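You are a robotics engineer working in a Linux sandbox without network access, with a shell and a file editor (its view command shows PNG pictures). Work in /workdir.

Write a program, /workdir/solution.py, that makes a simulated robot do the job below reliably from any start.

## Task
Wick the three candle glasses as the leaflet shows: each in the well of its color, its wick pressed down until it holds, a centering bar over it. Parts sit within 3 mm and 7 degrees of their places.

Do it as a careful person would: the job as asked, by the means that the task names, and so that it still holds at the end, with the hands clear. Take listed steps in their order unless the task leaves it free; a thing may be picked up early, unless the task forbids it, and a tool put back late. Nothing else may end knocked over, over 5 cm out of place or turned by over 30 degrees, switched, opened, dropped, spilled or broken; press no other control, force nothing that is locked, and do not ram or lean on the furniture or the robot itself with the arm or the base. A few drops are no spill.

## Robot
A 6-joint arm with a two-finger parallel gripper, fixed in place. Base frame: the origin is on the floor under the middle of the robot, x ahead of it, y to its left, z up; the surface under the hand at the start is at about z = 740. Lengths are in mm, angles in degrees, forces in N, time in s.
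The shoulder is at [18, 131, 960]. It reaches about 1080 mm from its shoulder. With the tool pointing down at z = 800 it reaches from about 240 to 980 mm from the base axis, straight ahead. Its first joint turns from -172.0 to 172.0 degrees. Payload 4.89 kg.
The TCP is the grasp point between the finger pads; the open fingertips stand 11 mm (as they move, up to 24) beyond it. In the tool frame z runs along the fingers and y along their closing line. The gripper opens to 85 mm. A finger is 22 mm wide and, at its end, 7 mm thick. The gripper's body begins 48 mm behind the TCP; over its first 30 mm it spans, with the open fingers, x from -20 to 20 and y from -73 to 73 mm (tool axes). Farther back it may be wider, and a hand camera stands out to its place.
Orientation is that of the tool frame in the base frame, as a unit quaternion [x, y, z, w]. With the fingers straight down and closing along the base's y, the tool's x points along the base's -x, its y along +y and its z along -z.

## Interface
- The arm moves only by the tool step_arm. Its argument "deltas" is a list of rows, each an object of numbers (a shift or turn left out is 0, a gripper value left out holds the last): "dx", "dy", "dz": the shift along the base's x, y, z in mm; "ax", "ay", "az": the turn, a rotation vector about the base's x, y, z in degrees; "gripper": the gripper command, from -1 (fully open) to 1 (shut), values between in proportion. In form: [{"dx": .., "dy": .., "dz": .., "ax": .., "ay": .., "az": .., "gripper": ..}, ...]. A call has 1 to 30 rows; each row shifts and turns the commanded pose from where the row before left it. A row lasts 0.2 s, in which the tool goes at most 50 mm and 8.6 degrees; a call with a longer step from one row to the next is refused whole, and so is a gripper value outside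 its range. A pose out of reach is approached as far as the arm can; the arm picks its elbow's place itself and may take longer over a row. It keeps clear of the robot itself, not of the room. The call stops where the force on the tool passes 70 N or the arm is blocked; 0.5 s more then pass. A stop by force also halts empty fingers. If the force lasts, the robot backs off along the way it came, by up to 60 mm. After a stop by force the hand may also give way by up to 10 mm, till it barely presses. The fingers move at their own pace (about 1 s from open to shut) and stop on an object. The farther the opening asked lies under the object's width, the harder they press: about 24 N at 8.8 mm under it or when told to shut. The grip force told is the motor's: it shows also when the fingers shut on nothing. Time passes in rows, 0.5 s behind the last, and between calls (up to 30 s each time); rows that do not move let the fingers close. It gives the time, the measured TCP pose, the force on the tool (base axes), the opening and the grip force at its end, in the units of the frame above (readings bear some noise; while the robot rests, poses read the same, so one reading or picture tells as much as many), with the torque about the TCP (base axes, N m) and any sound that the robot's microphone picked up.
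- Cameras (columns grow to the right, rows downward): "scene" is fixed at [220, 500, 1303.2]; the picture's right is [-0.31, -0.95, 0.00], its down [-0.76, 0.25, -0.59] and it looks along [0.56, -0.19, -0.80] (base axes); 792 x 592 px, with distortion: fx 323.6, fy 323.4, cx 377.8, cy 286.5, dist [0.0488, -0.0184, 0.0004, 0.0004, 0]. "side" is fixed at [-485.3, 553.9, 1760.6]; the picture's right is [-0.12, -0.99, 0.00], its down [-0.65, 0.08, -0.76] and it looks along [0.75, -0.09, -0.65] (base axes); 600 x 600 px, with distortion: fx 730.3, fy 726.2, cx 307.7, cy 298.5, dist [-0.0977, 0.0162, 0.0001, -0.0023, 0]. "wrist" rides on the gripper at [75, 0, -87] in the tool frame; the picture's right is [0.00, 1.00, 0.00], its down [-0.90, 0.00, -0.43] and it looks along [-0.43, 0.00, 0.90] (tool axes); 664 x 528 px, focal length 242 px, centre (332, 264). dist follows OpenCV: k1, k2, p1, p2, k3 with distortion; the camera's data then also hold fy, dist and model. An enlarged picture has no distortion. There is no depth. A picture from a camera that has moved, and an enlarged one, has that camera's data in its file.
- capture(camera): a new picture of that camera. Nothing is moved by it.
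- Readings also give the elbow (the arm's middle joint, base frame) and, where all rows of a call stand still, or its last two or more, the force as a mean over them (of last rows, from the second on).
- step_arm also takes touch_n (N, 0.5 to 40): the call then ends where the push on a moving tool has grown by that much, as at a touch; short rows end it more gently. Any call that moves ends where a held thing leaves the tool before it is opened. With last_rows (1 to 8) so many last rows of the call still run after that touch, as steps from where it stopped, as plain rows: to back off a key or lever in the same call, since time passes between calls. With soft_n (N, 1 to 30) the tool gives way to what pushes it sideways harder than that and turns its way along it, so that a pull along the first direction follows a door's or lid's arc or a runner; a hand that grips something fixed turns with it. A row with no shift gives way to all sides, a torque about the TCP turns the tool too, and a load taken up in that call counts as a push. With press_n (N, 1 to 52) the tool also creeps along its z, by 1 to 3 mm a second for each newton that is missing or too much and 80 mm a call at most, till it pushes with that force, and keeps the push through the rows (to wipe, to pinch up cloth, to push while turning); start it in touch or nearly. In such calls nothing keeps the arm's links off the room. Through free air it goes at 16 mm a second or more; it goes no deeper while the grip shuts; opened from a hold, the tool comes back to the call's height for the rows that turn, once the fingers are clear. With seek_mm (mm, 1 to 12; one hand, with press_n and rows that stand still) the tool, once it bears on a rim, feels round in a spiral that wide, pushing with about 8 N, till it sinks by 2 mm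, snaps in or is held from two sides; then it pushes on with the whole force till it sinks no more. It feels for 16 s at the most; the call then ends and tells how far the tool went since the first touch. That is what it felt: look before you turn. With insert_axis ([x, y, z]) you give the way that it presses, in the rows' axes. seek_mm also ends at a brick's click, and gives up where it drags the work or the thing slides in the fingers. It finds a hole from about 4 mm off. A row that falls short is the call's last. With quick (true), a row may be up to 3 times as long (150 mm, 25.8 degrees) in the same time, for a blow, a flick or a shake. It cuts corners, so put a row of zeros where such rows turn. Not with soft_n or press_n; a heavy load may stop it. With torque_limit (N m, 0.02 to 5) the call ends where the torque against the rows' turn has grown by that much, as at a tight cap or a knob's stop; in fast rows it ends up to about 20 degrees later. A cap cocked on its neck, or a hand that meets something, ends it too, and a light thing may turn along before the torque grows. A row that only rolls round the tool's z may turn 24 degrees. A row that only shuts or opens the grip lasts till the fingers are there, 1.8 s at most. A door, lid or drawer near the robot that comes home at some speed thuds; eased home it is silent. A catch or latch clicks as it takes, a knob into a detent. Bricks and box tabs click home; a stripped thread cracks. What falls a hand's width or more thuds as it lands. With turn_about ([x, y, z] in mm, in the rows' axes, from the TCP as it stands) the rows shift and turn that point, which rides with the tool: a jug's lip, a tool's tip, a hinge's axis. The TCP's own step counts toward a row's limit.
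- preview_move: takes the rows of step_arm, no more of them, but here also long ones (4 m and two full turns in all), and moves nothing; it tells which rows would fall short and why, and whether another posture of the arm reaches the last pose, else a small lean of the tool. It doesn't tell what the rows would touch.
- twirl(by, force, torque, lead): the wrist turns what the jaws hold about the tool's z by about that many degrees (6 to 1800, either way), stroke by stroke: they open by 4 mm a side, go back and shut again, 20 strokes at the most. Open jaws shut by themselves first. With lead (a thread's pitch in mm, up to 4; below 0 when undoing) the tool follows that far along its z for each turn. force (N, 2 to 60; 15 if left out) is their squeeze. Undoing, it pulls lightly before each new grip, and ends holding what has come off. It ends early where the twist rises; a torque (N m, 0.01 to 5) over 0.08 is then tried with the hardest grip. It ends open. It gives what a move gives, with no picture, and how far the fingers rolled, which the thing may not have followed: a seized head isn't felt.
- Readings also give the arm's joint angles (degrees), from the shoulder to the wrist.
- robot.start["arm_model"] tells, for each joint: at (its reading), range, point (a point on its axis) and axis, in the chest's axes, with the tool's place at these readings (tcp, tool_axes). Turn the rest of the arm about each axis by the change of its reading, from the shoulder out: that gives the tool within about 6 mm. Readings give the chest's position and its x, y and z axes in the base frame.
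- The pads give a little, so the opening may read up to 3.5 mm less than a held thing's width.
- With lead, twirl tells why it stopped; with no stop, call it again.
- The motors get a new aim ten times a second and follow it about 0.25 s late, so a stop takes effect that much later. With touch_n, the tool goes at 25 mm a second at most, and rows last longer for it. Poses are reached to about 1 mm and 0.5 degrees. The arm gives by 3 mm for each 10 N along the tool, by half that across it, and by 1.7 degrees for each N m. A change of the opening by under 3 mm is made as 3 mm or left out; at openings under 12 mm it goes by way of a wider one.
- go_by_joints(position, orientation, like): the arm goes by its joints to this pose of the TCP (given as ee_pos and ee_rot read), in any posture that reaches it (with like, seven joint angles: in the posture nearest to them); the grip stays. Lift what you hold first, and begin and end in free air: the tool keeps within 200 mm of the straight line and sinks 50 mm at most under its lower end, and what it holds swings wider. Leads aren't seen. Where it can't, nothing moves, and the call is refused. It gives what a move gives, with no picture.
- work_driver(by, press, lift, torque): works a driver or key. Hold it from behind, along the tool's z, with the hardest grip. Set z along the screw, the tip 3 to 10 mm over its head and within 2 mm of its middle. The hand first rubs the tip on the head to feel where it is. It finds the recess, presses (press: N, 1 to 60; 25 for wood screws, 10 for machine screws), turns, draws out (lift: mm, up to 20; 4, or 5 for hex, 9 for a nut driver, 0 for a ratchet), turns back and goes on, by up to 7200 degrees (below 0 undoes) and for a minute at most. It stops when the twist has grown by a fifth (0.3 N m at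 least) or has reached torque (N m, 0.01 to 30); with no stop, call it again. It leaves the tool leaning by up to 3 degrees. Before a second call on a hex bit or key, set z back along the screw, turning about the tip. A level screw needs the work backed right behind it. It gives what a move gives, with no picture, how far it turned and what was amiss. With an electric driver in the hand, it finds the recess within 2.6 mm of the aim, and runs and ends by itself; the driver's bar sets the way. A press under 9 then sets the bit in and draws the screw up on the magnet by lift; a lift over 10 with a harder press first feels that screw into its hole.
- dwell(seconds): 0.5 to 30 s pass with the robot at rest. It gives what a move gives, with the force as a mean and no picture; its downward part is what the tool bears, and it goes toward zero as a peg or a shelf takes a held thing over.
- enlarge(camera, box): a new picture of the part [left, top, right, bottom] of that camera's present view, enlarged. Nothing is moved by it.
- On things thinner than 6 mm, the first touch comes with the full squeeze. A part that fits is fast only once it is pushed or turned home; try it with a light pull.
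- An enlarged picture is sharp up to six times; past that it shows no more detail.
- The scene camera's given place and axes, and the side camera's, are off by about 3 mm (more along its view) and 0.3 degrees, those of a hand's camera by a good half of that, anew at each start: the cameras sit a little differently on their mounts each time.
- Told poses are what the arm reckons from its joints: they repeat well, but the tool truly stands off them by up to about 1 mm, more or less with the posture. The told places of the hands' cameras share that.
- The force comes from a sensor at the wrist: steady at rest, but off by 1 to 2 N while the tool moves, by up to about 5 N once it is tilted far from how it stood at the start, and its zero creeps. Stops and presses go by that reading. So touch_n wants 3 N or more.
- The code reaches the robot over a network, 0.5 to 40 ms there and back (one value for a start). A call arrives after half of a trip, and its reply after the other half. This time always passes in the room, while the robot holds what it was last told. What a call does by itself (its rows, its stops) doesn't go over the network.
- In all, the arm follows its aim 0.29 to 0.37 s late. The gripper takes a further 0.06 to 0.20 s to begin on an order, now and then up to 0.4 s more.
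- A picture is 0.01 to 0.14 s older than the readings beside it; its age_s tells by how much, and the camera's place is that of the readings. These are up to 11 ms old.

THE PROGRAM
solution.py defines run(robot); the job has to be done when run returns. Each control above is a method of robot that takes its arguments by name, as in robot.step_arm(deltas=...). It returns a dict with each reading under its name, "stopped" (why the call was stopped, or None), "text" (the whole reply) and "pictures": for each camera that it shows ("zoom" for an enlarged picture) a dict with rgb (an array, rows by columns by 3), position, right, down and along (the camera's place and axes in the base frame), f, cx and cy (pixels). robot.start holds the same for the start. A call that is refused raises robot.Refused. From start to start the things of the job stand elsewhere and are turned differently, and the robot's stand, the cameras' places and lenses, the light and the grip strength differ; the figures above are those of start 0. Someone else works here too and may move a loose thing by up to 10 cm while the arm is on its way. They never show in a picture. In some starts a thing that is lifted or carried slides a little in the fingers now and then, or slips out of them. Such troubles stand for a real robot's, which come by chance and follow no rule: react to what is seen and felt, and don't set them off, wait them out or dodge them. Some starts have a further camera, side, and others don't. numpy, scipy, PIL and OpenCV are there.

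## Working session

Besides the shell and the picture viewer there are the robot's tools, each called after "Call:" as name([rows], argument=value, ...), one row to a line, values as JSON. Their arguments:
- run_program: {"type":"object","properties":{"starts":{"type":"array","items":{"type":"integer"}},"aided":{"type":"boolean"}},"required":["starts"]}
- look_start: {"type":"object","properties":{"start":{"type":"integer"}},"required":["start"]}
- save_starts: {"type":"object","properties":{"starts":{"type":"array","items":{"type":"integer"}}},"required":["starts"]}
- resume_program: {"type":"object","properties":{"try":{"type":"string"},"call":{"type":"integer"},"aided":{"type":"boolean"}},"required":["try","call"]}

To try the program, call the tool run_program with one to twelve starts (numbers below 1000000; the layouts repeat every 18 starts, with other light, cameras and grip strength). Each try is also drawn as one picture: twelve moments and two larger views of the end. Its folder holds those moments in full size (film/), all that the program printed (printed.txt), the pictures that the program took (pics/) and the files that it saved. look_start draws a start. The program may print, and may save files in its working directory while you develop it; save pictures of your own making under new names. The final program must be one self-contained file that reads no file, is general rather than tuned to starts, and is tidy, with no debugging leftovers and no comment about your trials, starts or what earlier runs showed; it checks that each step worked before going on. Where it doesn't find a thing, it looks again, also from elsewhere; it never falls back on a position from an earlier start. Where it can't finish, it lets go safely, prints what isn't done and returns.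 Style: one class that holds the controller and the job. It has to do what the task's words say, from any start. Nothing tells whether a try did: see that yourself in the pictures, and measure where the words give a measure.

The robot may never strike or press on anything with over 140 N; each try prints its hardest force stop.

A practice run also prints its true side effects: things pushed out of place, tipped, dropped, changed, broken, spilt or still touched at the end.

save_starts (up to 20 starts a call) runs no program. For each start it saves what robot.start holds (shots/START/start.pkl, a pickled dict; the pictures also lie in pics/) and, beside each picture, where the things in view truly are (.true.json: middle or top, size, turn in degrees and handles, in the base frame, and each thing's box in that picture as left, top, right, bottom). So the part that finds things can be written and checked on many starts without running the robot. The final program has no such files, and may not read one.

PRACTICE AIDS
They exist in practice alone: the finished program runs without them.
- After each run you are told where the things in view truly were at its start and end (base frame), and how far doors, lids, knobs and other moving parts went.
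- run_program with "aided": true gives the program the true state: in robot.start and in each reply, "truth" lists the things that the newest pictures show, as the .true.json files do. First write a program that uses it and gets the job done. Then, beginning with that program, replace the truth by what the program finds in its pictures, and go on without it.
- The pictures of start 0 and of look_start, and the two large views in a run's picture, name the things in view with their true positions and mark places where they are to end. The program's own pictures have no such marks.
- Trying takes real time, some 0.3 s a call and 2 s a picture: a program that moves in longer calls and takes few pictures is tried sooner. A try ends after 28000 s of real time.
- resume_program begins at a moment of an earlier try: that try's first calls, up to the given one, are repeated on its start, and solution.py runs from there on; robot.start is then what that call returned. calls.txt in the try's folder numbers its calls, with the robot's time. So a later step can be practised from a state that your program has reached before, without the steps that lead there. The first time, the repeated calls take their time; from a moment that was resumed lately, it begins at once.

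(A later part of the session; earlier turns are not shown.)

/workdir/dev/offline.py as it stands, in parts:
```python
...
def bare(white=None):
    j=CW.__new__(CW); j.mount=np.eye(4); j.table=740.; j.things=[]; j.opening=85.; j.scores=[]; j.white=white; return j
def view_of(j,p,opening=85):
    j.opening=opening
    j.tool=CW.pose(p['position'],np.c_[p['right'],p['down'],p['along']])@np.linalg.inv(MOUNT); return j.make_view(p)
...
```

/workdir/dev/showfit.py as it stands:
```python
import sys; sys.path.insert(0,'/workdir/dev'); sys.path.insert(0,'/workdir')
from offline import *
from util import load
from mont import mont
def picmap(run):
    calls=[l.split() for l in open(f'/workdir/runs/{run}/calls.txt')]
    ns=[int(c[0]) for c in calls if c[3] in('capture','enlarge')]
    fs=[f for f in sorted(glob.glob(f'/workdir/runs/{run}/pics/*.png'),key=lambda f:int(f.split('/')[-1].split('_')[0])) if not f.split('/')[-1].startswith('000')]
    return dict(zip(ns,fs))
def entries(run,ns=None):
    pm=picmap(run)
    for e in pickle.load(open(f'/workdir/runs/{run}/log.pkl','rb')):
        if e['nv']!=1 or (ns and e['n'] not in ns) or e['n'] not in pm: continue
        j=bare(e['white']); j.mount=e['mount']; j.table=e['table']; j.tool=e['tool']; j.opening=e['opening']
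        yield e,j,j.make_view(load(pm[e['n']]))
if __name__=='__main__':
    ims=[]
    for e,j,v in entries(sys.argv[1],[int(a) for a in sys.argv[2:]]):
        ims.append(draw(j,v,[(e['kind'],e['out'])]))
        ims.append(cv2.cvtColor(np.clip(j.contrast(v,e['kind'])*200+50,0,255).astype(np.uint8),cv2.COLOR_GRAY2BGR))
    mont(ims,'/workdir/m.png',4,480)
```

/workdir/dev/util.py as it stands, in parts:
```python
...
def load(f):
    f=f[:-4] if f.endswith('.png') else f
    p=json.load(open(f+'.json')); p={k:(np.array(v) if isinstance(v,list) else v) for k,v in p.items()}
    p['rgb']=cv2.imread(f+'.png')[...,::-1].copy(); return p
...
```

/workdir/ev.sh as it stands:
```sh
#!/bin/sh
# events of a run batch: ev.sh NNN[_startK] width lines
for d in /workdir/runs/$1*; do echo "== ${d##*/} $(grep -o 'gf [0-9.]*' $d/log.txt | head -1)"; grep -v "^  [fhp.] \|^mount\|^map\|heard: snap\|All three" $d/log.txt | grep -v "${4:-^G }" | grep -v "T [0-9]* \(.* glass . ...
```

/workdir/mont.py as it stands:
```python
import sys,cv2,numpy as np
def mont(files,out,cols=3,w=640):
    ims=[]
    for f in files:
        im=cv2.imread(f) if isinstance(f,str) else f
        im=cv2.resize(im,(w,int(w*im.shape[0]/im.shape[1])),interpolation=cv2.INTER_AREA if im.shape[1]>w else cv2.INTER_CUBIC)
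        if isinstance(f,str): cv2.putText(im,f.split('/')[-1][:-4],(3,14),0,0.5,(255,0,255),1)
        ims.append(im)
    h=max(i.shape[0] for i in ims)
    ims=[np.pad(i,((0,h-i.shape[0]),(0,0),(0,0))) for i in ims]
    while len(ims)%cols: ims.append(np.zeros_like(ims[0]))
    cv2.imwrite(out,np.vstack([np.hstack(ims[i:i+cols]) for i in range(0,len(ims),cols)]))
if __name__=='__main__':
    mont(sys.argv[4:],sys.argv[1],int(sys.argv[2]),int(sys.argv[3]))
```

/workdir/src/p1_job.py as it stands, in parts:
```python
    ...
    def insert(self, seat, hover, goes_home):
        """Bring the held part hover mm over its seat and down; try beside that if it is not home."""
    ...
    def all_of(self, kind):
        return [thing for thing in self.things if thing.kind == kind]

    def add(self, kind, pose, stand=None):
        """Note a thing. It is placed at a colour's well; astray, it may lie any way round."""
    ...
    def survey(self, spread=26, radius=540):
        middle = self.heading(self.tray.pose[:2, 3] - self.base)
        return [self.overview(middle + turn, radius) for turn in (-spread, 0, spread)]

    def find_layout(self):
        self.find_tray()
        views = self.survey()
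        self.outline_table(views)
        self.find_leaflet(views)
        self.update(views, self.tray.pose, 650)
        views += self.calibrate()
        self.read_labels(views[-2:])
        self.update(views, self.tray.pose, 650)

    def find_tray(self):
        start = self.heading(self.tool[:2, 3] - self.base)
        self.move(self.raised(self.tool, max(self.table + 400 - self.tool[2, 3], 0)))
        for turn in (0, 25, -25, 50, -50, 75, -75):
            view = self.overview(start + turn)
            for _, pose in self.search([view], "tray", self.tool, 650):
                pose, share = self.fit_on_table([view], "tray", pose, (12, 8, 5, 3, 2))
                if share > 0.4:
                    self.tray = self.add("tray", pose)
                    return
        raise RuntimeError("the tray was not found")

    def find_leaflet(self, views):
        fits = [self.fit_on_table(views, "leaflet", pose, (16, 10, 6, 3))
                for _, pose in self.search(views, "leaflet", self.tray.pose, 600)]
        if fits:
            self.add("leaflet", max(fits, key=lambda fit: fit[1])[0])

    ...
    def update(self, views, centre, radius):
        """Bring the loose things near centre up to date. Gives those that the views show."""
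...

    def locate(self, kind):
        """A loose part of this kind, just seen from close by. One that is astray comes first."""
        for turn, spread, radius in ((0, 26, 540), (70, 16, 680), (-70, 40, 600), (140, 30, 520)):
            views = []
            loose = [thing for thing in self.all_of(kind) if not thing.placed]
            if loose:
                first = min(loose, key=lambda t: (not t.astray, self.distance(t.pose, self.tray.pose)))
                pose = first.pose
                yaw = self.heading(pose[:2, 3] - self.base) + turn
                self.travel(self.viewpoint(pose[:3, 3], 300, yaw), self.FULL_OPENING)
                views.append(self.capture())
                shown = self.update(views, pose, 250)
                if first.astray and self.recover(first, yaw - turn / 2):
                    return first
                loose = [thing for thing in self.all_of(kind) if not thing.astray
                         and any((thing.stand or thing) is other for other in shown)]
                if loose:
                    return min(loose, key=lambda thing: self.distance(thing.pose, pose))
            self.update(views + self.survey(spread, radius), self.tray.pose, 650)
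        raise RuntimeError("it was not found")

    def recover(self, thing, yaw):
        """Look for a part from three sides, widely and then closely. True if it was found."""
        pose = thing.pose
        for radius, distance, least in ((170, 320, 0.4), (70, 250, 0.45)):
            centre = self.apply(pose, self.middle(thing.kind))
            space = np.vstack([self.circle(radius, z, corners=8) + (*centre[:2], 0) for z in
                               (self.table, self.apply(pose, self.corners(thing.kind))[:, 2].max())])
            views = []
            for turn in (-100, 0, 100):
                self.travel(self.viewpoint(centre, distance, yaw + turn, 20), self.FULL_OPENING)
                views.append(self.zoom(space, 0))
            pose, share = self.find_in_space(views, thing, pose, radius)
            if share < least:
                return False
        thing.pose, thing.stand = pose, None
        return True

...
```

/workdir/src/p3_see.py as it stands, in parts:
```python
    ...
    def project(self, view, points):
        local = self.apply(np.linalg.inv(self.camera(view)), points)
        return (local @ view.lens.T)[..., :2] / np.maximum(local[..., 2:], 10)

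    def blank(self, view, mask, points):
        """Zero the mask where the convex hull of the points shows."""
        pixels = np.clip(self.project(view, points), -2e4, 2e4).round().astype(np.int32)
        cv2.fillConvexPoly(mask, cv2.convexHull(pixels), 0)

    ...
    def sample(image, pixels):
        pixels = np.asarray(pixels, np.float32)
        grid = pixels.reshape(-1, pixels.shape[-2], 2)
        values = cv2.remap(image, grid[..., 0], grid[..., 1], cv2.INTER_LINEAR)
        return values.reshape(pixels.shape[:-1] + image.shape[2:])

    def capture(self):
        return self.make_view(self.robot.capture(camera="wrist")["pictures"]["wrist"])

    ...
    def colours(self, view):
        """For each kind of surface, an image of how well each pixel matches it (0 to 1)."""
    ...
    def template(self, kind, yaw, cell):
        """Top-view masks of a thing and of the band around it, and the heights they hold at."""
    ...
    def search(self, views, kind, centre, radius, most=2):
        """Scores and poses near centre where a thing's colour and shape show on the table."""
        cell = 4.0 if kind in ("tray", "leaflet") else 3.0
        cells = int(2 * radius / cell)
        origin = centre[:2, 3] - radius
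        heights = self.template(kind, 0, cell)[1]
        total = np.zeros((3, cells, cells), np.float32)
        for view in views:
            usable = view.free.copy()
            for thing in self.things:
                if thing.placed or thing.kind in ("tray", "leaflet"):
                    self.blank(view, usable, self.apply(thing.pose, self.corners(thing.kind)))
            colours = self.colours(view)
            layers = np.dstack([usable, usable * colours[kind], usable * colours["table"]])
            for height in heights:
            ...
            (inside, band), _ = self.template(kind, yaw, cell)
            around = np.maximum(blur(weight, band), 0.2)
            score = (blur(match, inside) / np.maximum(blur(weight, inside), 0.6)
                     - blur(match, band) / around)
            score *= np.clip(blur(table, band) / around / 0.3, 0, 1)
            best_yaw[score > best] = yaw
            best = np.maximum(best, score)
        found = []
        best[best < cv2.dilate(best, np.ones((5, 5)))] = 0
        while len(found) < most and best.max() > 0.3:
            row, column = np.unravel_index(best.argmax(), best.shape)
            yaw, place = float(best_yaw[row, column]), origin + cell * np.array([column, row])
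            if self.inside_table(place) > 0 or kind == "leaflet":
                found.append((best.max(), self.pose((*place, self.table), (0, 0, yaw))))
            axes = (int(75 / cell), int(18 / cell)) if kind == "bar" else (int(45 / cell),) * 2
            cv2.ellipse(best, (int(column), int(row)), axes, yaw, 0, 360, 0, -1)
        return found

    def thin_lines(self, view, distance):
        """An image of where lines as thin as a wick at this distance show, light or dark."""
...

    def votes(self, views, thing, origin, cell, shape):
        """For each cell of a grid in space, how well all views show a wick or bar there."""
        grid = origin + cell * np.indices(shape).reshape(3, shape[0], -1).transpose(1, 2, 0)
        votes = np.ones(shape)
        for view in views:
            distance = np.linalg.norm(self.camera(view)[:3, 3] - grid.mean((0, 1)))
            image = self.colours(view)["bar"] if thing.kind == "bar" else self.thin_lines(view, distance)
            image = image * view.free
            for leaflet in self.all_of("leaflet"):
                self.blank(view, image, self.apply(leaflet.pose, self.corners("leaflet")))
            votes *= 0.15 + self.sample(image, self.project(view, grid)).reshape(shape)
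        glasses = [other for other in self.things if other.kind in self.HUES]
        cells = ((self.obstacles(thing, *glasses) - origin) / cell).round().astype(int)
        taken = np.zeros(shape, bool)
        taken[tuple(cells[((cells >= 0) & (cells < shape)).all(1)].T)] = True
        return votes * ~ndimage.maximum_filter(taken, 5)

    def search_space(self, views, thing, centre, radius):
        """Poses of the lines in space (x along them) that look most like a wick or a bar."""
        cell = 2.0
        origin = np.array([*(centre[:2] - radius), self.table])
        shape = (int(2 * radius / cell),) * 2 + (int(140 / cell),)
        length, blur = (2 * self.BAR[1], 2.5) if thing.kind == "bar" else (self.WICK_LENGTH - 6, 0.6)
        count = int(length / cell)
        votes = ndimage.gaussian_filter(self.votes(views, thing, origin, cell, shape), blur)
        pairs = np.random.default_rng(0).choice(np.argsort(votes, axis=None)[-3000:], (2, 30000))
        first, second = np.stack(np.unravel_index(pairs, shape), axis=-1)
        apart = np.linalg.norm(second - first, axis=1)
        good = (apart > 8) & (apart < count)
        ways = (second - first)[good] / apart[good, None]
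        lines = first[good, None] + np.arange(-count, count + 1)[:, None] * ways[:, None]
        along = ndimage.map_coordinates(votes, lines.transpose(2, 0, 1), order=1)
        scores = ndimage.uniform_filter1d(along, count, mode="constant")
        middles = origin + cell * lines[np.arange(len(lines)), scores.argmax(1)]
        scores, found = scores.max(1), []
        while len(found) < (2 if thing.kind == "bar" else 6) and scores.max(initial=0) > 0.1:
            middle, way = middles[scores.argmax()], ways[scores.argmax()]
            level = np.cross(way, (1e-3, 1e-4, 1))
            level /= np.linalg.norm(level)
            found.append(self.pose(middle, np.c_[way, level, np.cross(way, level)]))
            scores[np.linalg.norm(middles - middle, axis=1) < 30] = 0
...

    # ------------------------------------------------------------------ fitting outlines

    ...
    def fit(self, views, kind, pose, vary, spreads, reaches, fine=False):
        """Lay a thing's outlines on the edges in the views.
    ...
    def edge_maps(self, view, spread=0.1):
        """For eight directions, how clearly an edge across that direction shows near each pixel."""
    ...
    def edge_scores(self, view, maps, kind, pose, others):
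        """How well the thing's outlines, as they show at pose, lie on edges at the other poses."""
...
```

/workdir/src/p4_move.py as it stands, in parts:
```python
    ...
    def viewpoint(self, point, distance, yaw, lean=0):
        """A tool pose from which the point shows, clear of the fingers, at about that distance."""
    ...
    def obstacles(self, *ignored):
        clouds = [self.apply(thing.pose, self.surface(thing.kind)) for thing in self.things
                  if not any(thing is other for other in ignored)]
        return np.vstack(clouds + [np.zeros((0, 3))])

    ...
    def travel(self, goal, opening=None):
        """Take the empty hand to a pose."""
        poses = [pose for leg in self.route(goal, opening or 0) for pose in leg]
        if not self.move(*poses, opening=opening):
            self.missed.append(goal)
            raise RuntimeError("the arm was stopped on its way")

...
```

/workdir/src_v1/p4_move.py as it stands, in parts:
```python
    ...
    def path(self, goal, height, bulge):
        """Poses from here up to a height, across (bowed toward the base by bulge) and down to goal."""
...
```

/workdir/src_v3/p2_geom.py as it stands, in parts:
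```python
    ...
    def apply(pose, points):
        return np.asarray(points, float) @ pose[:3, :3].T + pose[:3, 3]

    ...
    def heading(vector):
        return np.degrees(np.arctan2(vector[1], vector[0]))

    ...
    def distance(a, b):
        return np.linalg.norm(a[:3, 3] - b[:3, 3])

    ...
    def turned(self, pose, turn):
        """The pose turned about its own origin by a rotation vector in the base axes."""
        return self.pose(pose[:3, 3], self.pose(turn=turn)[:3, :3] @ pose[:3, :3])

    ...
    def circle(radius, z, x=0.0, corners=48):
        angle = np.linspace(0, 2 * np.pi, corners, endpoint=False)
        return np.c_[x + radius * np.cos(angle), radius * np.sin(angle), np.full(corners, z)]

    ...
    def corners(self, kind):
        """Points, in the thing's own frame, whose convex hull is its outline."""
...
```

Call:
run_program(starts=[2,5,13,16], aided=true)

```text
start 2: the program ran to its end; ended at 812 s after 371 calls; force stops 0; side effects: none; picture: runs/020_start2/film.png
truly, at the start (base frame, mm): yellow candle glass middle [666.0, 612.0, 773.0], turned 122.0 degrees; green candle glass middle [418.0, 626.0, 773.0], turned -93.0 degrees; blue candle glass middle [363.0, 726.0, 773.0], turned 92.0 degrees; centering bar middle [637.0, 389.0, 747.0], turned -33.0 degrees; centering bar middle [796.0, 150.0, 747.0], turned -119.0 degrees; centering bar middle [910.0, 525.0, 747.0], turned 35.0 degrees; candle wick middle [794.0, 394.0, 801.0], turned -42.0 degrees; candle wick middle [839.0, 354.0, 801.0], turned -42.0 degrees; candle wick middle [883.0, 314.0, 801.0], turned -42.0 degrees
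truly, at the end (base frame, mm): yellow candle glass middle [666.0, 612.0, 773.0], turned 122.0 degrees; green candle glass middle [622.0, 551.0, 781.0], turned -45.0 degrees; blue candle glass middle [363.0, 726.0, 773.0], turned 92.0 degrees; centering bar middle [637.0, 389.0, 747.0], turned -33.0 degrees; centering bar middle [796.0, 150.0, 747.0], turned -119.0 degrees; centering bar middle [910.0, 525.0, 747.0], turned 35.0 degrees; candle wick middle [571.0, 545.0, 818.0], turned -50.0 degrees; candle wick middle [839.0, 354.0, 801.0], turned -42.0 degrees; candle wick middle [883.0, 314.0, 801.0], turned -42.0 degrees; wick stand middle [839.0, 354.0, 749.0], turned -42.0 degrees; wicking leaflet middle [777.0, 742.0, 873.0], turned -44.0 degrees
cpu 72 ['OK glass green took 416', 'FAILED the green wick could not be put in place']

start 5: the program ran to its end; ended at 1139 s after 529 calls; force stops 0; side effects: none; picture: runs/020_start5/film.png
truly, at the start (base frame, mm): yellow candle glass middle [578.0, 656.0, 773.0], turned -130.0 degrees; green candle glass middle [394.0, 733.0, 773.0], turned -101.0 degrees; blue candle glass middle [349.0, 604.0, 773.0], turned 98.0 degrees; centering bar middle [423.0, 421.0, 747.0], turned 43.0 degrees; centering bar middle [545.0, 283.0, 747.0], turned -48.0 degrees; centering bar middle [701.0, 252.0, 747.0], turned 81.0 degrees; candle wick middle [765.0, 396.0, 801.0], turned -35.0 degrees; candle wick middle [814.0, 361.0, 801.0], turned -35.0 degrees; candle wick middle [863.0, 326.0, 801.0], turned -35.0 degrees
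truly, at the end (base frame, mm): yellow candle glass middle [578.0, 656.0, 773.0], turned -130.0 degrees; green candle glass middle [551.0, 552.0, 781.0], turned -95.0 degrees; blue candle glass middle [349.0, 604.0, 773.0], turned 98.0 degrees; centering bar middle [550.0, 552.0, 817.0], turned 136.0 degrees; centering bar middle [545.0, 283.0, 747.0], turned -47.0 degrees; centering bar middle [701.0, 252.0, 747.0], turned 81.0 degrees; candle wick middle [551.0, 552.0, 810.0], turned 37.0 degrees; candle wick middle [814.0, 361.0, 801.0], turned -35.0 degrees; candle wick middle [863.0, 326.0, 801.0], turned -35.0 degrees; wicking leaflet middle [730.0, 725.0, 873.0], turned -42.0 degrees; wick stand middle [814.0, 361.0, 749.0], turned -35.0 degrees
cpu 98 ['OK glass green took 264', 'OK wick green took 409', 'OK bar green took 424']

start 13: the program ran to its end; ended at 1306 s after 623 calls; force stops 0; side effects: none; picture: runs/020_start13/film.png
truly, at the start (base frame, mm): yellow candle glass middle [363.0, 363.0, 773.0], turned 145.0 degrees; green candle glass middle [224.0, 557.0, 773.0], turned -165.0 degrees; blue candle glass middle [406.0, 602.0, 773.0], turned 171.0 degrees; centering bar middle [474.0, 243.0, 747.0], turned -63.0 degrees; centering bar middle [718.0, 369.0, 747.0], turned -24.0 degrees; centering bar middle [622.0, 78.0, 747.0], turned 40.0 degrees; candle wick middle [748.0, 211.0, 801.0], turned -30.0 degrees; candle wick middle [799.0, 181.0, 801.0], turned -30.0 degrees; candle wick middle [851.0, 151.0, 801.0], turned -30.0 degrees
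truly, at the end (base frame, mm): yellow candle glass middle [363.0, 363.0, 773.0], turned 145.0 degrees; green candle glass middle [551.0, 410.0, 781.0], turned -161.0 degrees; blue candle glass middle [406.0, 602.0, 773.0], turned 171.0 degrees; centering bar middle [474.0, 243.0, 747.0], turned -63.0 degrees; centering bar middle [551.0, 410.0, 817.0], turned -45.0 degrees; centering bar middle [622.0, 78.0, 747.0], turned 40.0 degrees; candle wick middle [551.0, 410.0, 810.0], turned 53.0 degrees; candle wick middle [799.0, 181.0, 801.0], turned -30.0 degrees; candle wick middle [851.0, 151.0, 801.0], turned -30.0 degrees; wicking leaflet middle [738.0, 588.0, 873.0], turned -45.0 degrees; wick stand middle [799.0, 181.0, 749.0], turned -30.0 degrees
cpu 123 ['OK glass green took 282', 'OK wick green took 413', 'OK bar green took 566']

start 16: the program ran to its end; ended at 1121 s after 542 calls; force stops 0; side effects: none; picture: runs/020_start16/film.png
truly, at the start (base frame, mm): yellow candle glass middle [474.0, 641.0, 773.0], turned 34.0 degrees; green candle glass middle [566.0, 800.0, 773.0], turned 105.0 degrees; blue candle glass middle [435.0, 730.0, 773.0], turned 69.0 degrees; centering bar middle [661.0, 450.0, 747.0], turned -20.0 degrees; centering bar middle [607.0, 347.0, 747.0], turned 69.0 degrees; centering bar middle [741.0, 262.0, 747.0], turned -147.0 degrees; candle wick middle [814.0, 434.0, 801.0], turned -54.0 degrees; candle wick middle [849.0, 385.0, 801.0], turned -54.0 degrees; candle wick middle [884.0, 337.0, 801.0], turned -54.0 degrees
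truly, at the end (base frame, mm): yellow candle glass middle [474.0, 641.0, 773.0], turned 34.0 degrees; green candle glass middle [658.0, 587.0, 781.0], turned 94.0 degrees; blue candle glass middle [435.0, 730.0, 773.0], turned 69.0 degrees; centering bar middle [658.0, 587.0, 817.0], turned 135.0 degrees; centering bar middle [607.0, 347.0, 747.0], turned 70.0 degrees; centering bar middle [741.0, 262.0, 747.0], turned -147.0 degrees; candle wick middle [658.0, 587.0, 810.0], turned -34.0 degrees; candle wick middle [849.0, 385.0, 801.0], turned -54.0 degrees; candle wick middle [884.0, 337.0, 801.0], turned -54.0 degrees; wicking leaflet middle [891.0, 668.0, 873.0], turned -33.0 degrees; wick stand middle [849.0, 385.0, 749.0], turned -54.0 degrees
cpu 101 ['OK glass green took 266', 'OK wick green took 200', 'OK bar green took 612']
```

```bash
cd /workdir && ./ev.sh 020_start2 130 60; ./ev.sh 020_start5 110 60 "^G \|^R.* r 170"; ./ev.sh 020_start16 110 60 "^G \|^R.* r 170"
```

```text
== 020_start2 gf 37.6
INJECT glass table call 35
green glass: it slipped out of the fingers
    T 51 green glass [302.0, 501.0, 773.0] tilt 0 yaw -83.0
R 57 green r 170 q 0.49 mid [304.  500.7 771.5] tilt 2 est-true [ 2.  -0.3 -1.5] tilt 0 yaw -83.0
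R 64 green r 70 q 0.69 mid [303.4 500.7 771.9] tilt 1 est-true [ 1.4 -0.3 -1.1] tilt 0 yaw -83.0
INJECT glass tray call 75
green glass: it slipped out of the fingers
    T 95 green glass [628.0, 553.0, 788.0] tilt 27 yaw -86.0
R 101 green r 170 q 0.26 mid [637.6 557.8 783.4] tilt 6 est-true [ 9.6  4.8 -4.6] tilt 27 yaw -86.0
R 117 green r 170 q 0.47 mid [632.3 557.6 782.5] tilt 16 est-true [ 4.3  4.6 -5.5] tilt 27 yaw -86.0
R 125 green r 70 q 0.53 mid [629.8 552.2 785.5] tilt 25 est-true [ 1.8 -0.8 -2.5] tilt 27 yaw -86.0
green glass: it has to be set down straight and taken anew
    T 163 green glass [411.0, 429.0, 773.0] tilt 0 yaw -70.0
R 169 green r 170 q 0.43 mid [411.8 427.9 771.5] tilt 1 est-true [ 0.8 -1.1 -1.5] tilt 0 yaw -70.0
R 176 green r 70 q 0.60 mid [411.5 428.3 772.1] tilt 1 est-true [ 0.5 -0.7 -0.9] tilt 0 yaw -70.0
OK glass green took 416
INJECT wick tray call 235
green wick: it slipped out of the fingers
    T 255 wick [571.0, 545.0, 818.0] tilt 0 yaw -50.0
R 261 wick r 170 q 0.38 mid [571.5 543.5 794.2] tilt 0 est-true [  0.5  -1.5 -23.8] tilt 0 yaw -50.0
green wick: it is not where it was
R 274 wick r 170 q 0.37 mid [617.4 471.7 771.4] tilt 90 est-true [ 46.4 -73.3 -46.6] tilt 0 yaw -50.0
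green wick: it is not where it was
R 287 wick r 170 q 0.30 mid [606.6 489.1 797. ] tilt 89 est-true [ 35.6 -55.9 -21. ] tilt 0 yaw -50.0
green wick: it is not where it was
R 300 wick r 170 q 0.29 mid [606.6 489.2 797. ] tilt 89 est-true [ 35.6 -55.8 -21. ] tilt 0 yaw -50.0
green wick: it is not where it was
R 313 wick r 170 q 0.37 mid [571.5 543.6 794.3] tilt 0 est-true [  0.5  -1.4 -23.7] tilt 0 yaw -50.0
green wick: it is not where it was
R 326 wick r 170 q 0.22 mid [593.9 493.4 768. ] tilt 92 est-true [ 22.9 -51.6 -50. ] tilt 0 yaw -50.0
green wick: it is not where it was
R 339 wick r 170 q 0.39 mid [571.6 543.5 794.5] tilt 0 est-true [  0.6  -1.5 -23.5] tilt 0 yaw -50.0
green wick: it is not where it was
R 352 wick r 170 q 0.29 mid [605.3 489.4 797.1] tilt 88 est-true [ 34.3 -55.6 -20.9] tilt 0 yaw -50.0
green wick: it is not where it was
R 365 wick r 170 q 0.36 mid [571.2 543.4 796.1] tilt 1 est-true [  0.2  -1.6 -21.9] tilt 0 yaw -50.0
green wick: it is not where it was
FAILED the green wick could not be put in place
end
== 020_start5 gf 29.3
INJECT glass table call 35
green glass: it slipped out of the fingers
    T 54 green glass [177.0, 616.0, 773.0] tilt 0 yaw -85.0
R 67 green r 70 q 0.72 mid [177.  616.4 772.2] tilt 1 est-true [ 0.   0.4 -0.8] tilt 0 yaw -85.0
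INJECT glass tray call 76
green glass: it slipped out of the fingers
    T 101 green glass [572.0, 571.0, 795.0] tilt 0 yaw -95.0
R 114 green r 70 q 0.65 mid [572.6 571.  794.1] tilt 1 est-true [ 0.6 -0.  -0.9] tilt 0 yaw -95.0
OK glass green took 264
INJECT wick tray call 153
green wick: it slipped out of the fingers
    T 173 wick [635.0, 610.0, 746.0] tilt 94 yaw -84.0
R 186 wick r 70 q 0.81 mid [634.5 609.5 745.2] tilt 94 est-true [-0.5 -0.5 -0.8] tilt 94 yaw -84.0
green wick: it has to be set down straight and taken anew
    T 225 wick [255.0, 507.0, 746.0] tilt 94 yaw 157.0
R 238 wick r 70 q 0.76 mid [255.7 506.5 745.3] tilt 94 est-true [ 0.7 -0.5 -0.7] tilt 94 yaw 157.0
green wick: it has to be set down straight and taken anew
    T 264 wick [222.0, 461.0, 796.0] tilt 0 yaw 56.0
R 277 wick r 70 q 0.79 mid [221.7 461.3 794.5] tilt 0 est-true [-0.3  0.3 -1.5] tilt 0 yaw 56.0
OK wick green took 409
INJECT bar table call 334
green bar: it slipped out of the fingers
    T 349 centering bar [490.0, 304.0, 749.0] tilt 90 yaw 37.0
R 362 bar r 70 q 0.88 mid [490.3 303.6 748.1] tilt 90 est-true [ 0.3 -0.4 -0.9] tilt 90 yaw 37.0
green bar: it has to be set down straight and taken anew
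    T 392 centering bar [371.0, 401.0, 747.0] tilt 0 yaw -55.0
R 405 bar r 70 q 0.98 mid [371.4 401.2 745.8] tilt 0 est-true [ 0.4  0.2 -1.2] tilt 0 yaw -55.0
INJECT bar glass call 414
green bar: its place cannot be reached with this hold
    T 432 centering bar [372.0, 403.0, 747.0] tilt 0 yaw -140.0
R 445 bar r 70 q 0.95 mid [372.3 402.7 746.3] tilt 0 est-true [ 0.3 -0.3 -0.7] tilt 0 yaw -140.0
INJECT bar tray call 458
green bar: its place cannot be reached with this hold
R 485 bar r 70 q 0.95 mid [371.7 401.8 746.2] tilt 0 est-true [ 0.7 -0.2 -0.8] tilt 0 yaw -140.0
OK bar green took 424
end
== 020_start16 gf 25.3
INJECT glass table call 34
green glass: it slipped out of the fingers
    T 57 green glass [317.0, 624.0, 773.0] tilt 0 yaw 107.0
R 70 green r 70 q 0.81 mid [317.2 623.3 772.9] tilt 1 est-true [ 0.2 -0.7 -0.1] tilt 0 yaw 107.0
INJECT glass tray call 82
green glass: it slipped out of the fingers
    T 103 green glass [621.0, 575.0, 795.0] tilt 0 yaw 94.0
R 116 green r 70 q 0.68 mid [621.1 574.3 795. ] tilt 1 est-true [ 0.1 -0.7  0. ] tilt 0 yaw 94.0
OK glass green took 266
INJECT wick tray call 157
green wick: its place cannot be reached with this hold
    T 186 wick [417.0, 436.0, 796.0] tilt 0 yaw -37.0
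R 199 wick r 70 q 0.70 mid [417.3 435.8 795.2] tilt 0 est-true [ 0.3 -0.2 -0.8] tilt 0 yaw -37.0
OK wick green took 200
green bar: the fingers did not close on it
    T 267 centering bar [706.0, 396.0, 747.0] tilt 0 yaw -16.0
R 280 bar r 70 q 0.80 mid [706.1 395.7 747. ] tilt 0 est-true [ 0.1 -0.3  0. ] tilt 0 yaw -16.0
INJECT bar table call 291
green bar: it slipped out of the fingers
    T 304 centering bar [655.0, 408.0, 749.0] tilt 90 yaw 62.0
R 317 bar r 70 q 0.66 mid [655.  407.3 748.7] tilt 90 est-true [ 0.  -0.7 -0.3] tilt 90 yaw 62.0
green bar: it has to be set down straight and taken anew
    T 351 centering bar [452.0, 431.0, 749.0] tilt 90 yaw 35.0
R 364 bar r 70 q 0.90 mid [452.2 430.2 748.9] tilt 90 est-true [ 0.2 -0.8 -0.1] tilt 90 yaw 35.0
green bar: it has to be set down straight and taken anew
    T 395 centering bar [447.0, 435.0, 747.0] tilt 0 yaw 125.0
R 408 bar r 70 q 0.94 mid [446.9 434.7 746.6] tilt 0 est-true [-0.1 -0.3 -0.4] tilt 0 yaw 125.0
INJECT bar glass call 423
green bar: its place cannot be reached with this hold
R 452 bar r 70 q 0.72 mid [447.9 435.2 746.4] tilt 0 est-true [ 0.9 -0.8 -0.6] tilt 0 yaw -145.0
INJECT bar tray call 466
green bar: its place cannot be reached with this hold
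R 497 bar r 70 q 0.96 mid [448.3 435.4 746.5] tilt 0 est-true [ 0.3 -0.6 -0.5] tilt 0 yaw -145.0
OK bar green took 612
end
```

```bash
cd /workdir && awk '/^R 261/{f=1} f' runs/020_start2/log.txt | cut -c1-170 | head -12; grep "f .* stand" runs/020_start2/log.txt | head -3;  rm -f m.png; python3 dev/showfit.py 020_start2 263 264 265
```

```text
R 261 wick r 170 q 0.38 mid [571.5 543.5 794.2] tilt 0 est-true [  0.5  -1.5 -23.8] tilt 0 yaw -50.0
G 261 t 536.1 wick [810.4 377.1 744.9] lean 0 roll -0 open 23
  f 264 stand 3 q 0.39 [808.9 379.8 738.9] moved [-1.6  1.4  0. ] est-true [-30.1  25.8  -1.1] tilt 0 yaw -42.0
green wick: it is not where it was
R 274 wick r 170 q 0.37 mid [617.4 471.7 771.4] tilt 90 est-true [ 46.4 -73.3 -46.6] tilt 0 yaw -50.0
G 274 t 568.4 wick [822.8 365.7 744.9] lean 0 roll -1 open 23
  f 277 stand 3 q 0.41 [819.9 369.9 738.9] moved [-0.9  0.8  0. ] est-true [-19.1  15.9  -1.1] tilt 0 yaw -42.0
green wick: it is not where it was
R 287 wick r 170 q 0.30 mid [606.6 489.1 797. ] tilt 89 est-true [ 35.6 -55.9 -21. ] tilt 0 yaw -50.0
G 287 t 600.8 wick [813.3 374.7 744.9] lean 0 roll -1 open 23
  f 290 stand 3 q 0.40 [809.1 380.1 738.9] moved [-0.6  0.6  0. ] est-true [-29.9  26.1  -1.1] tilt 0 yaw -42.0
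green wick: it is not where it was
  f 223 stand 3 q 0.94 [839.  352.9 738.9] moved [ 0. -0.  0.] est-true [ 0.  -1.1 -1.1] tilt 0 yaw -42.0
  f 264 stand 3 q 0.39 [808.9 379.8 738.9] moved [-1.6  1.4  0. ] est-true [-30.1  25.8  -1.1] tilt 0 yaw -42.0
  f 277 stand 3 q 0.41 [819.9 369.9 738.9] moved [-0.9  0.8  0. ] est-true [-19.1  15.9  -1.1] tilt 0 yaw -42.0
```

View /workdir/m.png

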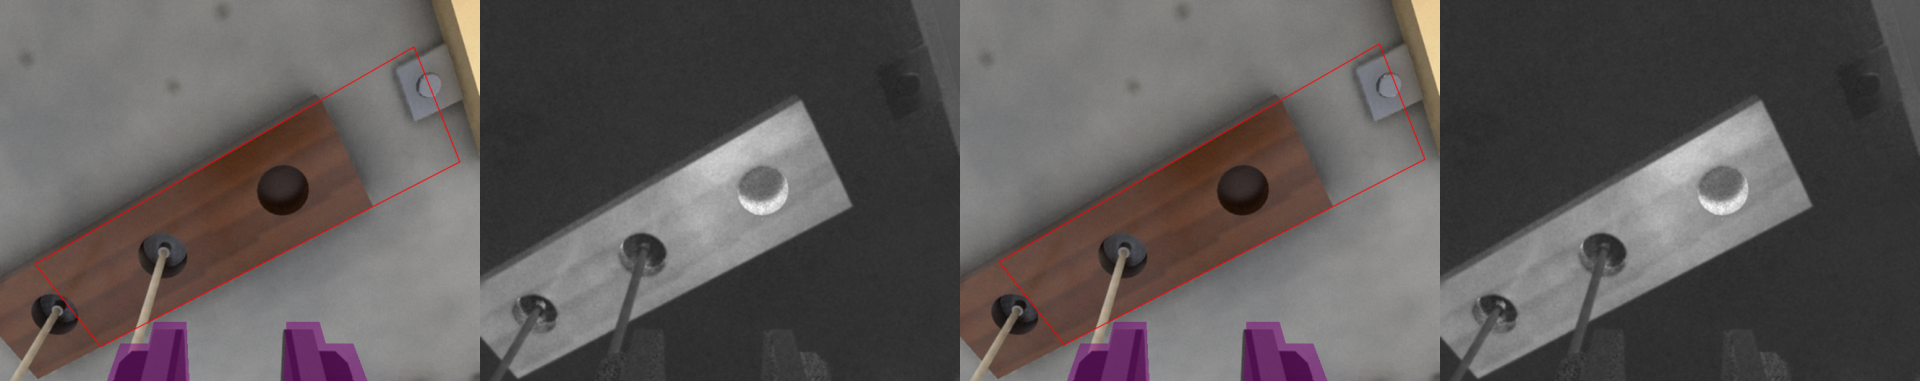

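```bash
cd /workdir && python3 - <<'E'
p='src/p3_see.py'; s=open(p).read()
s=s.replace("""        cells = int(2 * radius / cell)
        origin = centre[:2, 3] - radius
        heights = self.template(kind, 0, cell)[1]
""","""        (inside, _), heights = self.template(kind, 0, cell)
        border = len(inside) // 2
        cells = int(2 * radius / cell) + 2 * border
        origin = centre[:2, 3] - cell * cells / 2
""")
s=s.replace("""        best[best < cv2.dilate(best, np.ones((5, 5)))] = 0
""","""        best[best < cv2.dilate(best, np.ones((5, 5)))] = 0
        best = np.pad(best[border:-border, border:-border], border)
""")
a=s.index("    def votes("); b=s.index("    # ------------------------------------------------------------------ fitting outlines")
s=s[:a]+'''    def votes(self, views, thing, origin, cell, shape):
        """For each cell of a grid in space, how well all views show a part of this kind there."""
        grid = origin + cell * np.indices(shape).reshape(3, shape[0], -1).transpose(1, 2, 0)
        votes = np.ones(shape)
        for view in views:
            if thing.kind == "wick":
                image = self.thin_lines(view, np.linalg.norm(view.told[:3, 3] - grid.mean((0, 1))))
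            else:
                image = self.colours(view)[thing.kind]
            image = image * view.free
            for leaflet in self.all_of("leaflet"):
                self.blank(view, image, self.apply(leaflet.pose, self.corners("leaflet")))
            votes *= 0.15 + self.sample(image, self.project(view, grid)).reshape(shape)
        glasses = [other for other in self.things if other.kind in self.HUES]
        cells = ((self.obstacles(thing, *glasses) - origin) / cell).round().astype(int)
        taken = np.zeros(shape, bool)
        taken[tuple(cells[((cells >= 0) & (cells < shape)).all(1)].T)] = True
        return votes * ~ndimage.maximum_filter(taken, 5)

    def search_space(self, views, thing, centre, radius):
        """Poses of the lines in space (x along them) that look most like the part."""
        cell = 2.0
        origin = np.array([*(centre[:2] - radius), self.table])
        shape = (int(2 * radius / cell),) * 2 + (int(140 / cell),)
        length, blur, most = {"bar": (2 * self.BAR[1], 2.5, 2), "wick": (self.WICK_LENGTH - 6, 0.6, 6)
                              }.get(thing.kind, (self.GLASS_HEIGHT / 2, 8, 1))
        count = int(length / cell)
        votes = self.votes(views, thing, origin, cell, shape)
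        votes = ndimage.gaussian_filter(votes, blur, mode="constant")
        pairs = np.random.default_rng(0).choice(np.argsort(votes, axis=None)[-3000:], (2, 30000))
        first, second = np.stack(np.unravel_index(pairs, shape), axis=-1)
        apart = np.linalg.norm(second - first, axis=1)
        good = (apart > 8) & (apart < count)
        ways = (second - first)[good] / apart[good, None]
        lines = first[good, None] + np.arange(-count, count + 1)[:, None] * ways[:, None]
        along = ndimage.map_coordinates(votes, lines.transpose(2, 0, 1), order=1)
        scores = ndimage.uniform_filter1d(along, count, mode="constant")
        middles = origin + cell * lines[np.arange(len(lines)), scores.argmax(1)]
        scores, found = scores.max(1), []
        while len(found) < most and scores.max(initial=0) > 0.1:
            middle, way = middles[scores.argmax()], ways[scores.argmax()]
            level = np.cross(way, (1e-3, 1e-4, 1))
            level /= np.linalg.norm(level)
            found.append(self.pose(middle, np.c_[way, level, np.cross(way, level)]))
            scores[np.linalg.norm(middles - middle, axis=1) < 30] = 0
        return found

    def find_in_space(self, views, thing, last, radius):
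        """The pose of a part near its last one, and the share of its outline that lies on edges."""
        kind, middle = thing.kind, self.pose(self.middle(thing.kind))
        if kind == "bar":
            turns, shifts = [(spin, 0, 0) for spin in range(0, 360, 45)], [0]
            spreads, reaches = (3, 3, 3, 10, 4, 4), (6, 4, 2.5, 1.5, 1, 0.8)
        elif kind == "wick":
            turns, shifts = [(0, 90, 0), (0, -90, 0)], np.arange(-36, 37, 1.5)
            spreads, reaches = (1, 1, 2, 1.5, 1.5, 0.1), (1.5, 1, 0.8)
        else:
            turns = np.vstack([self.circle(tilt, 0, corners=count)
                               for tilt, count in ((0, 1), (45, 6), (90, 8), (135, 6), (180, 1))])
            shifts, spreads, reaches = [0], (5, 5, 5, 10, 10, 0.1), (8, 5, 3, 2, 1.5, 1)

        def vary(start, values):
            return start @ middle @ self.pose(values[:3], values[3:]) @ np.linalg.inv(middle)

        def scores(maps, poses):
            return np.mean([self.edge_scores(view, edges, kind, poses[len(poses) // 2], poses)
                            for view, edges in zip(views, maps)], 0)

        coarse, fine = ([self.edge_maps(view, spread) for view in views] for spread in (1.5, 0.1))
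        guesses = [last]
        for line, turn in product(self.search_space(views, thing, (last @ middle)[:3, 3], radius), turns):
            poses = np.array([line @ self.pose((x, 0, 0), turn) for x in shifts]) @ np.linalg.inv(middle)
            guesses.append(poses[scores(coarse, poses).argmax()])
        fits = [self.fit(views, kind, guess, vary, spreads, reaches, True) for guess in guesses]
        return max(fits, key=lambda fit: scores(fine, fit[0][None])[0] + fit[1] / 4)

'''+s[b:]
open(p,'w').write(s)
p='src/p1_job.py'; s=open(p).read()
s=s.replace("self.update(views, self.tray.pose, 650)","self.update(views, self.tray.pose, 600)").replace('"tray", self.tool, 650)','"tray", self.tool, 500)').replace('"leaflet", self.tray.pose, 600)','"leaflet", self.tray.pose, 450)')
a=s.index("    def locate("); b=s.index("    def recover(")
s=s[:a]+'''    def locate(self, kind):
        """A loose part of this kind, just seen from close by. One that is astray comes first."""
        for turn, spread, radius in ((0, 26, 540), (70, 16, 680), (-70, 40, 600), (140, 30, 520)):
            views = []
            loose = [thing for thing in self.all_of(kind) if not thing.placed]
            if loose:
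                first = min(loose, key=lambda t: (not t.astray, self.distance(t.pose, self.tray.pose)))
                pose = first.pose
                yaw = self.heading(pose[:2, 3] - self.base) + turn
                self.travel(self.viewpoint(pose[:3, 3], 300, yaw), self.FULL_OPENING)
                views.append(self.capture())
                shown = self.update(views, pose, 180)
                if first.astray:
                    if self.recover(first, yaw - turn / 2):
                        return first
                else:
                    loose = [thing for thing in self.all_of(kind)
                             if any((thing.stand or thing) is other for other in shown)]
                    if loose:
                        return min(loose, key=lambda thing: self.distance(thing.pose, pose))
            self.update(views + self.survey(spread, radius), self.tray.pose, 600)
        raise RuntimeError("it was not found")

'''+s[b:]
open(p,'w').write(s)
E
cat > dev/t_space2.py <<'E'
import sys,os; os.environ['OMP_NUM_THREADS']='1'; os.environ['OPENBLAS_NUM_THREADS']='1'
sys.path.insert(0,'/workdir/dev')
from showfit import *
from multiprocessing import Pool
cv2.setNumThreads(1)
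want=sys.argv[1]
NAME=lambda k:{'wick':'candle wick','bar':'centering bar'}.get(k,k+' candle glass')
def one(run):
    L=pickle.load(open(f'/workdir/runs/{run}/log.pkl','rb')); pm=picmap(run); out=[]
    rad={int(l.split()[1]):int(l.split()[4]) for l in open(f'/workdir/runs/{run}/log.txt') if l.startswith('R ')}
    seen=set(); tray=[e for e in L if e['dof']==10][-1]['out']; lf=max([e for e in L if e['kind']=='leaflet'],key=lambda e:e['q'])['out']
    last=None
    for e in L:
        if e['dof']!=6 or e['n'] in seen: continue
        seen.add(e['n']); k=e['kind']
        if (k if k in('wick','bar') else 'glass')!=want: continue
        j=bare(e['white']); j.mount=e['mount']; j.table=e['table']
        views=[view_of(j,load(pm[n])) for n in sorted(n for n in pm if n<=e['n'])[-3:]]
        T=[t for t in e['truth'] if t['name']==NAME(k)]
        st=[x for x in L if x['kind']=='stand' and x['q']>.7][0]['out']; j.add('tray',tray); j.add('leaflet',lf); j.add('stand',st)
        if k=='wick': T=[t for t in T if np.linalg.norm(j.apply(np.linalg.inv(st),t['centre'])[1:]-(0,62))>5]
        if not T: continue
        H=j.middle(k); t=min(T,key=lambda t:np.linalg.norm(j.apply(e['start'],H)-t['centre']))
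        key=(tuple(t['centre']),t['tilt'],rad[e['n']])
        if key in seen and k=='bar': continue
        seen.add(key)
        for o in e['truth']:
            if o['name']=='centering bar' and o is not t: j.add('bar',j.pose(np.array(o['centre'])-(0,0,7),(0,0,o['yaw'])))
        th=j.add(k,e['start']); t0=time.time()
        start=e['start']
        if os.environ.get('FAR'): start=j.pose((20,-15,0))@j.turned(start,(30,40,0))
        P,q=j.find_in_space(views,th,start,rad[e['n']]); d=j.apply(P,H)-t['centre']
        out.append((np.linalg.norm(d)<4 and abs(j.tilt(P)-t['tilt'])<5,q,rad[e['n']],'%s %d r%d q %.2f err %s tilt %.0f/%d %.1fs'%(run,e['n'],rad[e['n']],q,d.round(),j.tilt(P),t['tilt'],time.time()-t0)))
    return out
runs=sorted(os.path.basename(d) for p in sys.argv[2:] for d in glob.glob('/workdir/runs/'+p))
with Pool(2) as p: R=sum(p.map(one,runs,1),[])
for r in (170,70):
    q=[x[1] for x in R if x[0] and x[2]==r]; print(want,r,'ok',len(q),'of',sum(x[2]==r for x in R),'q min/med %.2f %.2f'%(min(q),np.median(q)))
for x in R:
    if not x[0]: print('  ',x[3])
print(R[0][3])
E
python3 dev/t_space2.py wick '019_*' '020_*'; FAR=1 python3 dev/t_space2.py glass '020_*'; python3 dev/t_space2.py bar '019_*' '020_*'
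```

```text
wick 170 ok 21 of 31 q min/med 0.58 0.74
wick 70 ok 22 of 22 q min/med 0.69 0.77
   020_start13 192 r170 q 0.58 err [-9. -8.  0.] tilt 90/89 1.9s
   020_start2 261 r170 q 0.26 err [ 66. -93. -51.] tilt 92/0 2.1s
   020_start2 274 r170 q 0.37 err [ 72. -99. -47.] tilt 90/0 2.1s
   020_start2 287 r170 q 0.37 err [ 72. -99. -47.] tilt 90/0 1.9s
   020_start2 300 r170 q 0.36 err [ 66. -93. -47.] tilt 90/0 1.9s
   020_start2 313 r170 q 0.33 err [  2. -30. -50.] tilt 94/0 2.0s
   020_start2 326 r170 q 0.37 err [ 72. -99. -47.] tilt 91/0 1.9s
   020_start2 339 r170 q 0.35 err [ 72. -99. -47.] tilt 90/0 1.9s
   020_start2 352 r170 q 0.32 err [  2. -29. -50.] tilt 94/0 1.9s
   020_start2 365 r170 q 0.31 err [ 70. -99. -52.] tilt 86/0 2.0s
019_start13 114 r170 q 0.69 err [-1. -0. -1.] tilt 95/94 2.3s
glass 170 ok 10 of 11 q min/med 0.37 0.43
glass 70 ok 9 of 9 q min/med 0.53 0.59
   020_start16 109 r170 q 0.42 err [ 2. -3.  1.] tilt 7/0 3.5s
020_start13 53 r170 q 0.38 err [-0.  0. -1.] tilt 1/0 3.7s
bar 170 ok 29 of 29 q min/med 0.53 0.72
bar 70 ok 29 of 29 q min/med 0.66 0.93
019_start13 380 r170 q 0.54 err [-1. -1. -1.] tilt 2/0 2.8s
```

```bash
cd /workdir && cat > dev/t_v.py <<'E'
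import sys; sys.path.insert(0,'/workdir/dev')
from showfit import *
ims=[]
for a in sys.argv[1:]:
    run,n=a.split(':'); n=int(n); pm=picmap(run)
    L=pickle.load(open(f'/workdir/runs/{run}/log.pkl','rb')); e=[e for e in L if e['n']==n][0]
    j=bare(e['white']); j.mount=e['mount']; j.table=e['table']
    views=[view_of(j,load(pm[m])) for m in sorted(m for m in pm if m<=n)[-3:]]
    j.add('tray',[e for e in L if e['dof']==10][-1]['out']); th=j.add('wick',e['start'])
    lines=j.search_space(views,th,j.apply(e['start'],(0,0,55)),170)
    print(a,[t['centre'] for t in e['truth'] if t['name']=='candle wick'])
    for l in lines: print('   ',l[:3,3],l[:3,0])
    for v in views:
        im=np.clip(v.rgb-4,0,255).astype(np.uint8)[...,::-1].copy()
        t=j.thin_lines(v,320); t=cv2.cvtColor((t*255).astype(np.uint8),cv2.COLOR_GRAY2BGR)
        for l in lines:
            p=j.project(v,j.apply(l,[(-52,0,0),(52,0,0)])).round().astype(int); cv2.line(t,tuple(p[0].tolist()),tuple(p[1].tolist()),(0,0,255),1)
        ims+=[im,t]
mont(ims[0::2]+ims[1::2] if len(ims)==6 else ims,'/workdir/m.png',3,600)
E
rm -f m.png; python3 dev/t_v.py 020_start2:261
```

```text
020_start2:261 [[571.0, 545.0, 818.0], [839.0, 354.0, 801.0], [883.0, 314.0, 801.0]]
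    [566.79 518.85 768.9 ] [ 0.72 -0.69  0.  ]
    [593.23 492.66 768.9 ] [ 0.7  -0.72  0.  ]
    [649.17 446.22 799.6 ] [ 0.51 -0.59 -0.63]
    [626.16 460.09 768.9 ] [ 0.73 -0.69  0.  ]
    [579.73 512.13 797.6 ] [ 0.47 -0.58 -0.66]
    [608.62 487.18 799.87] [-0.7   0.72 -0.06]
```

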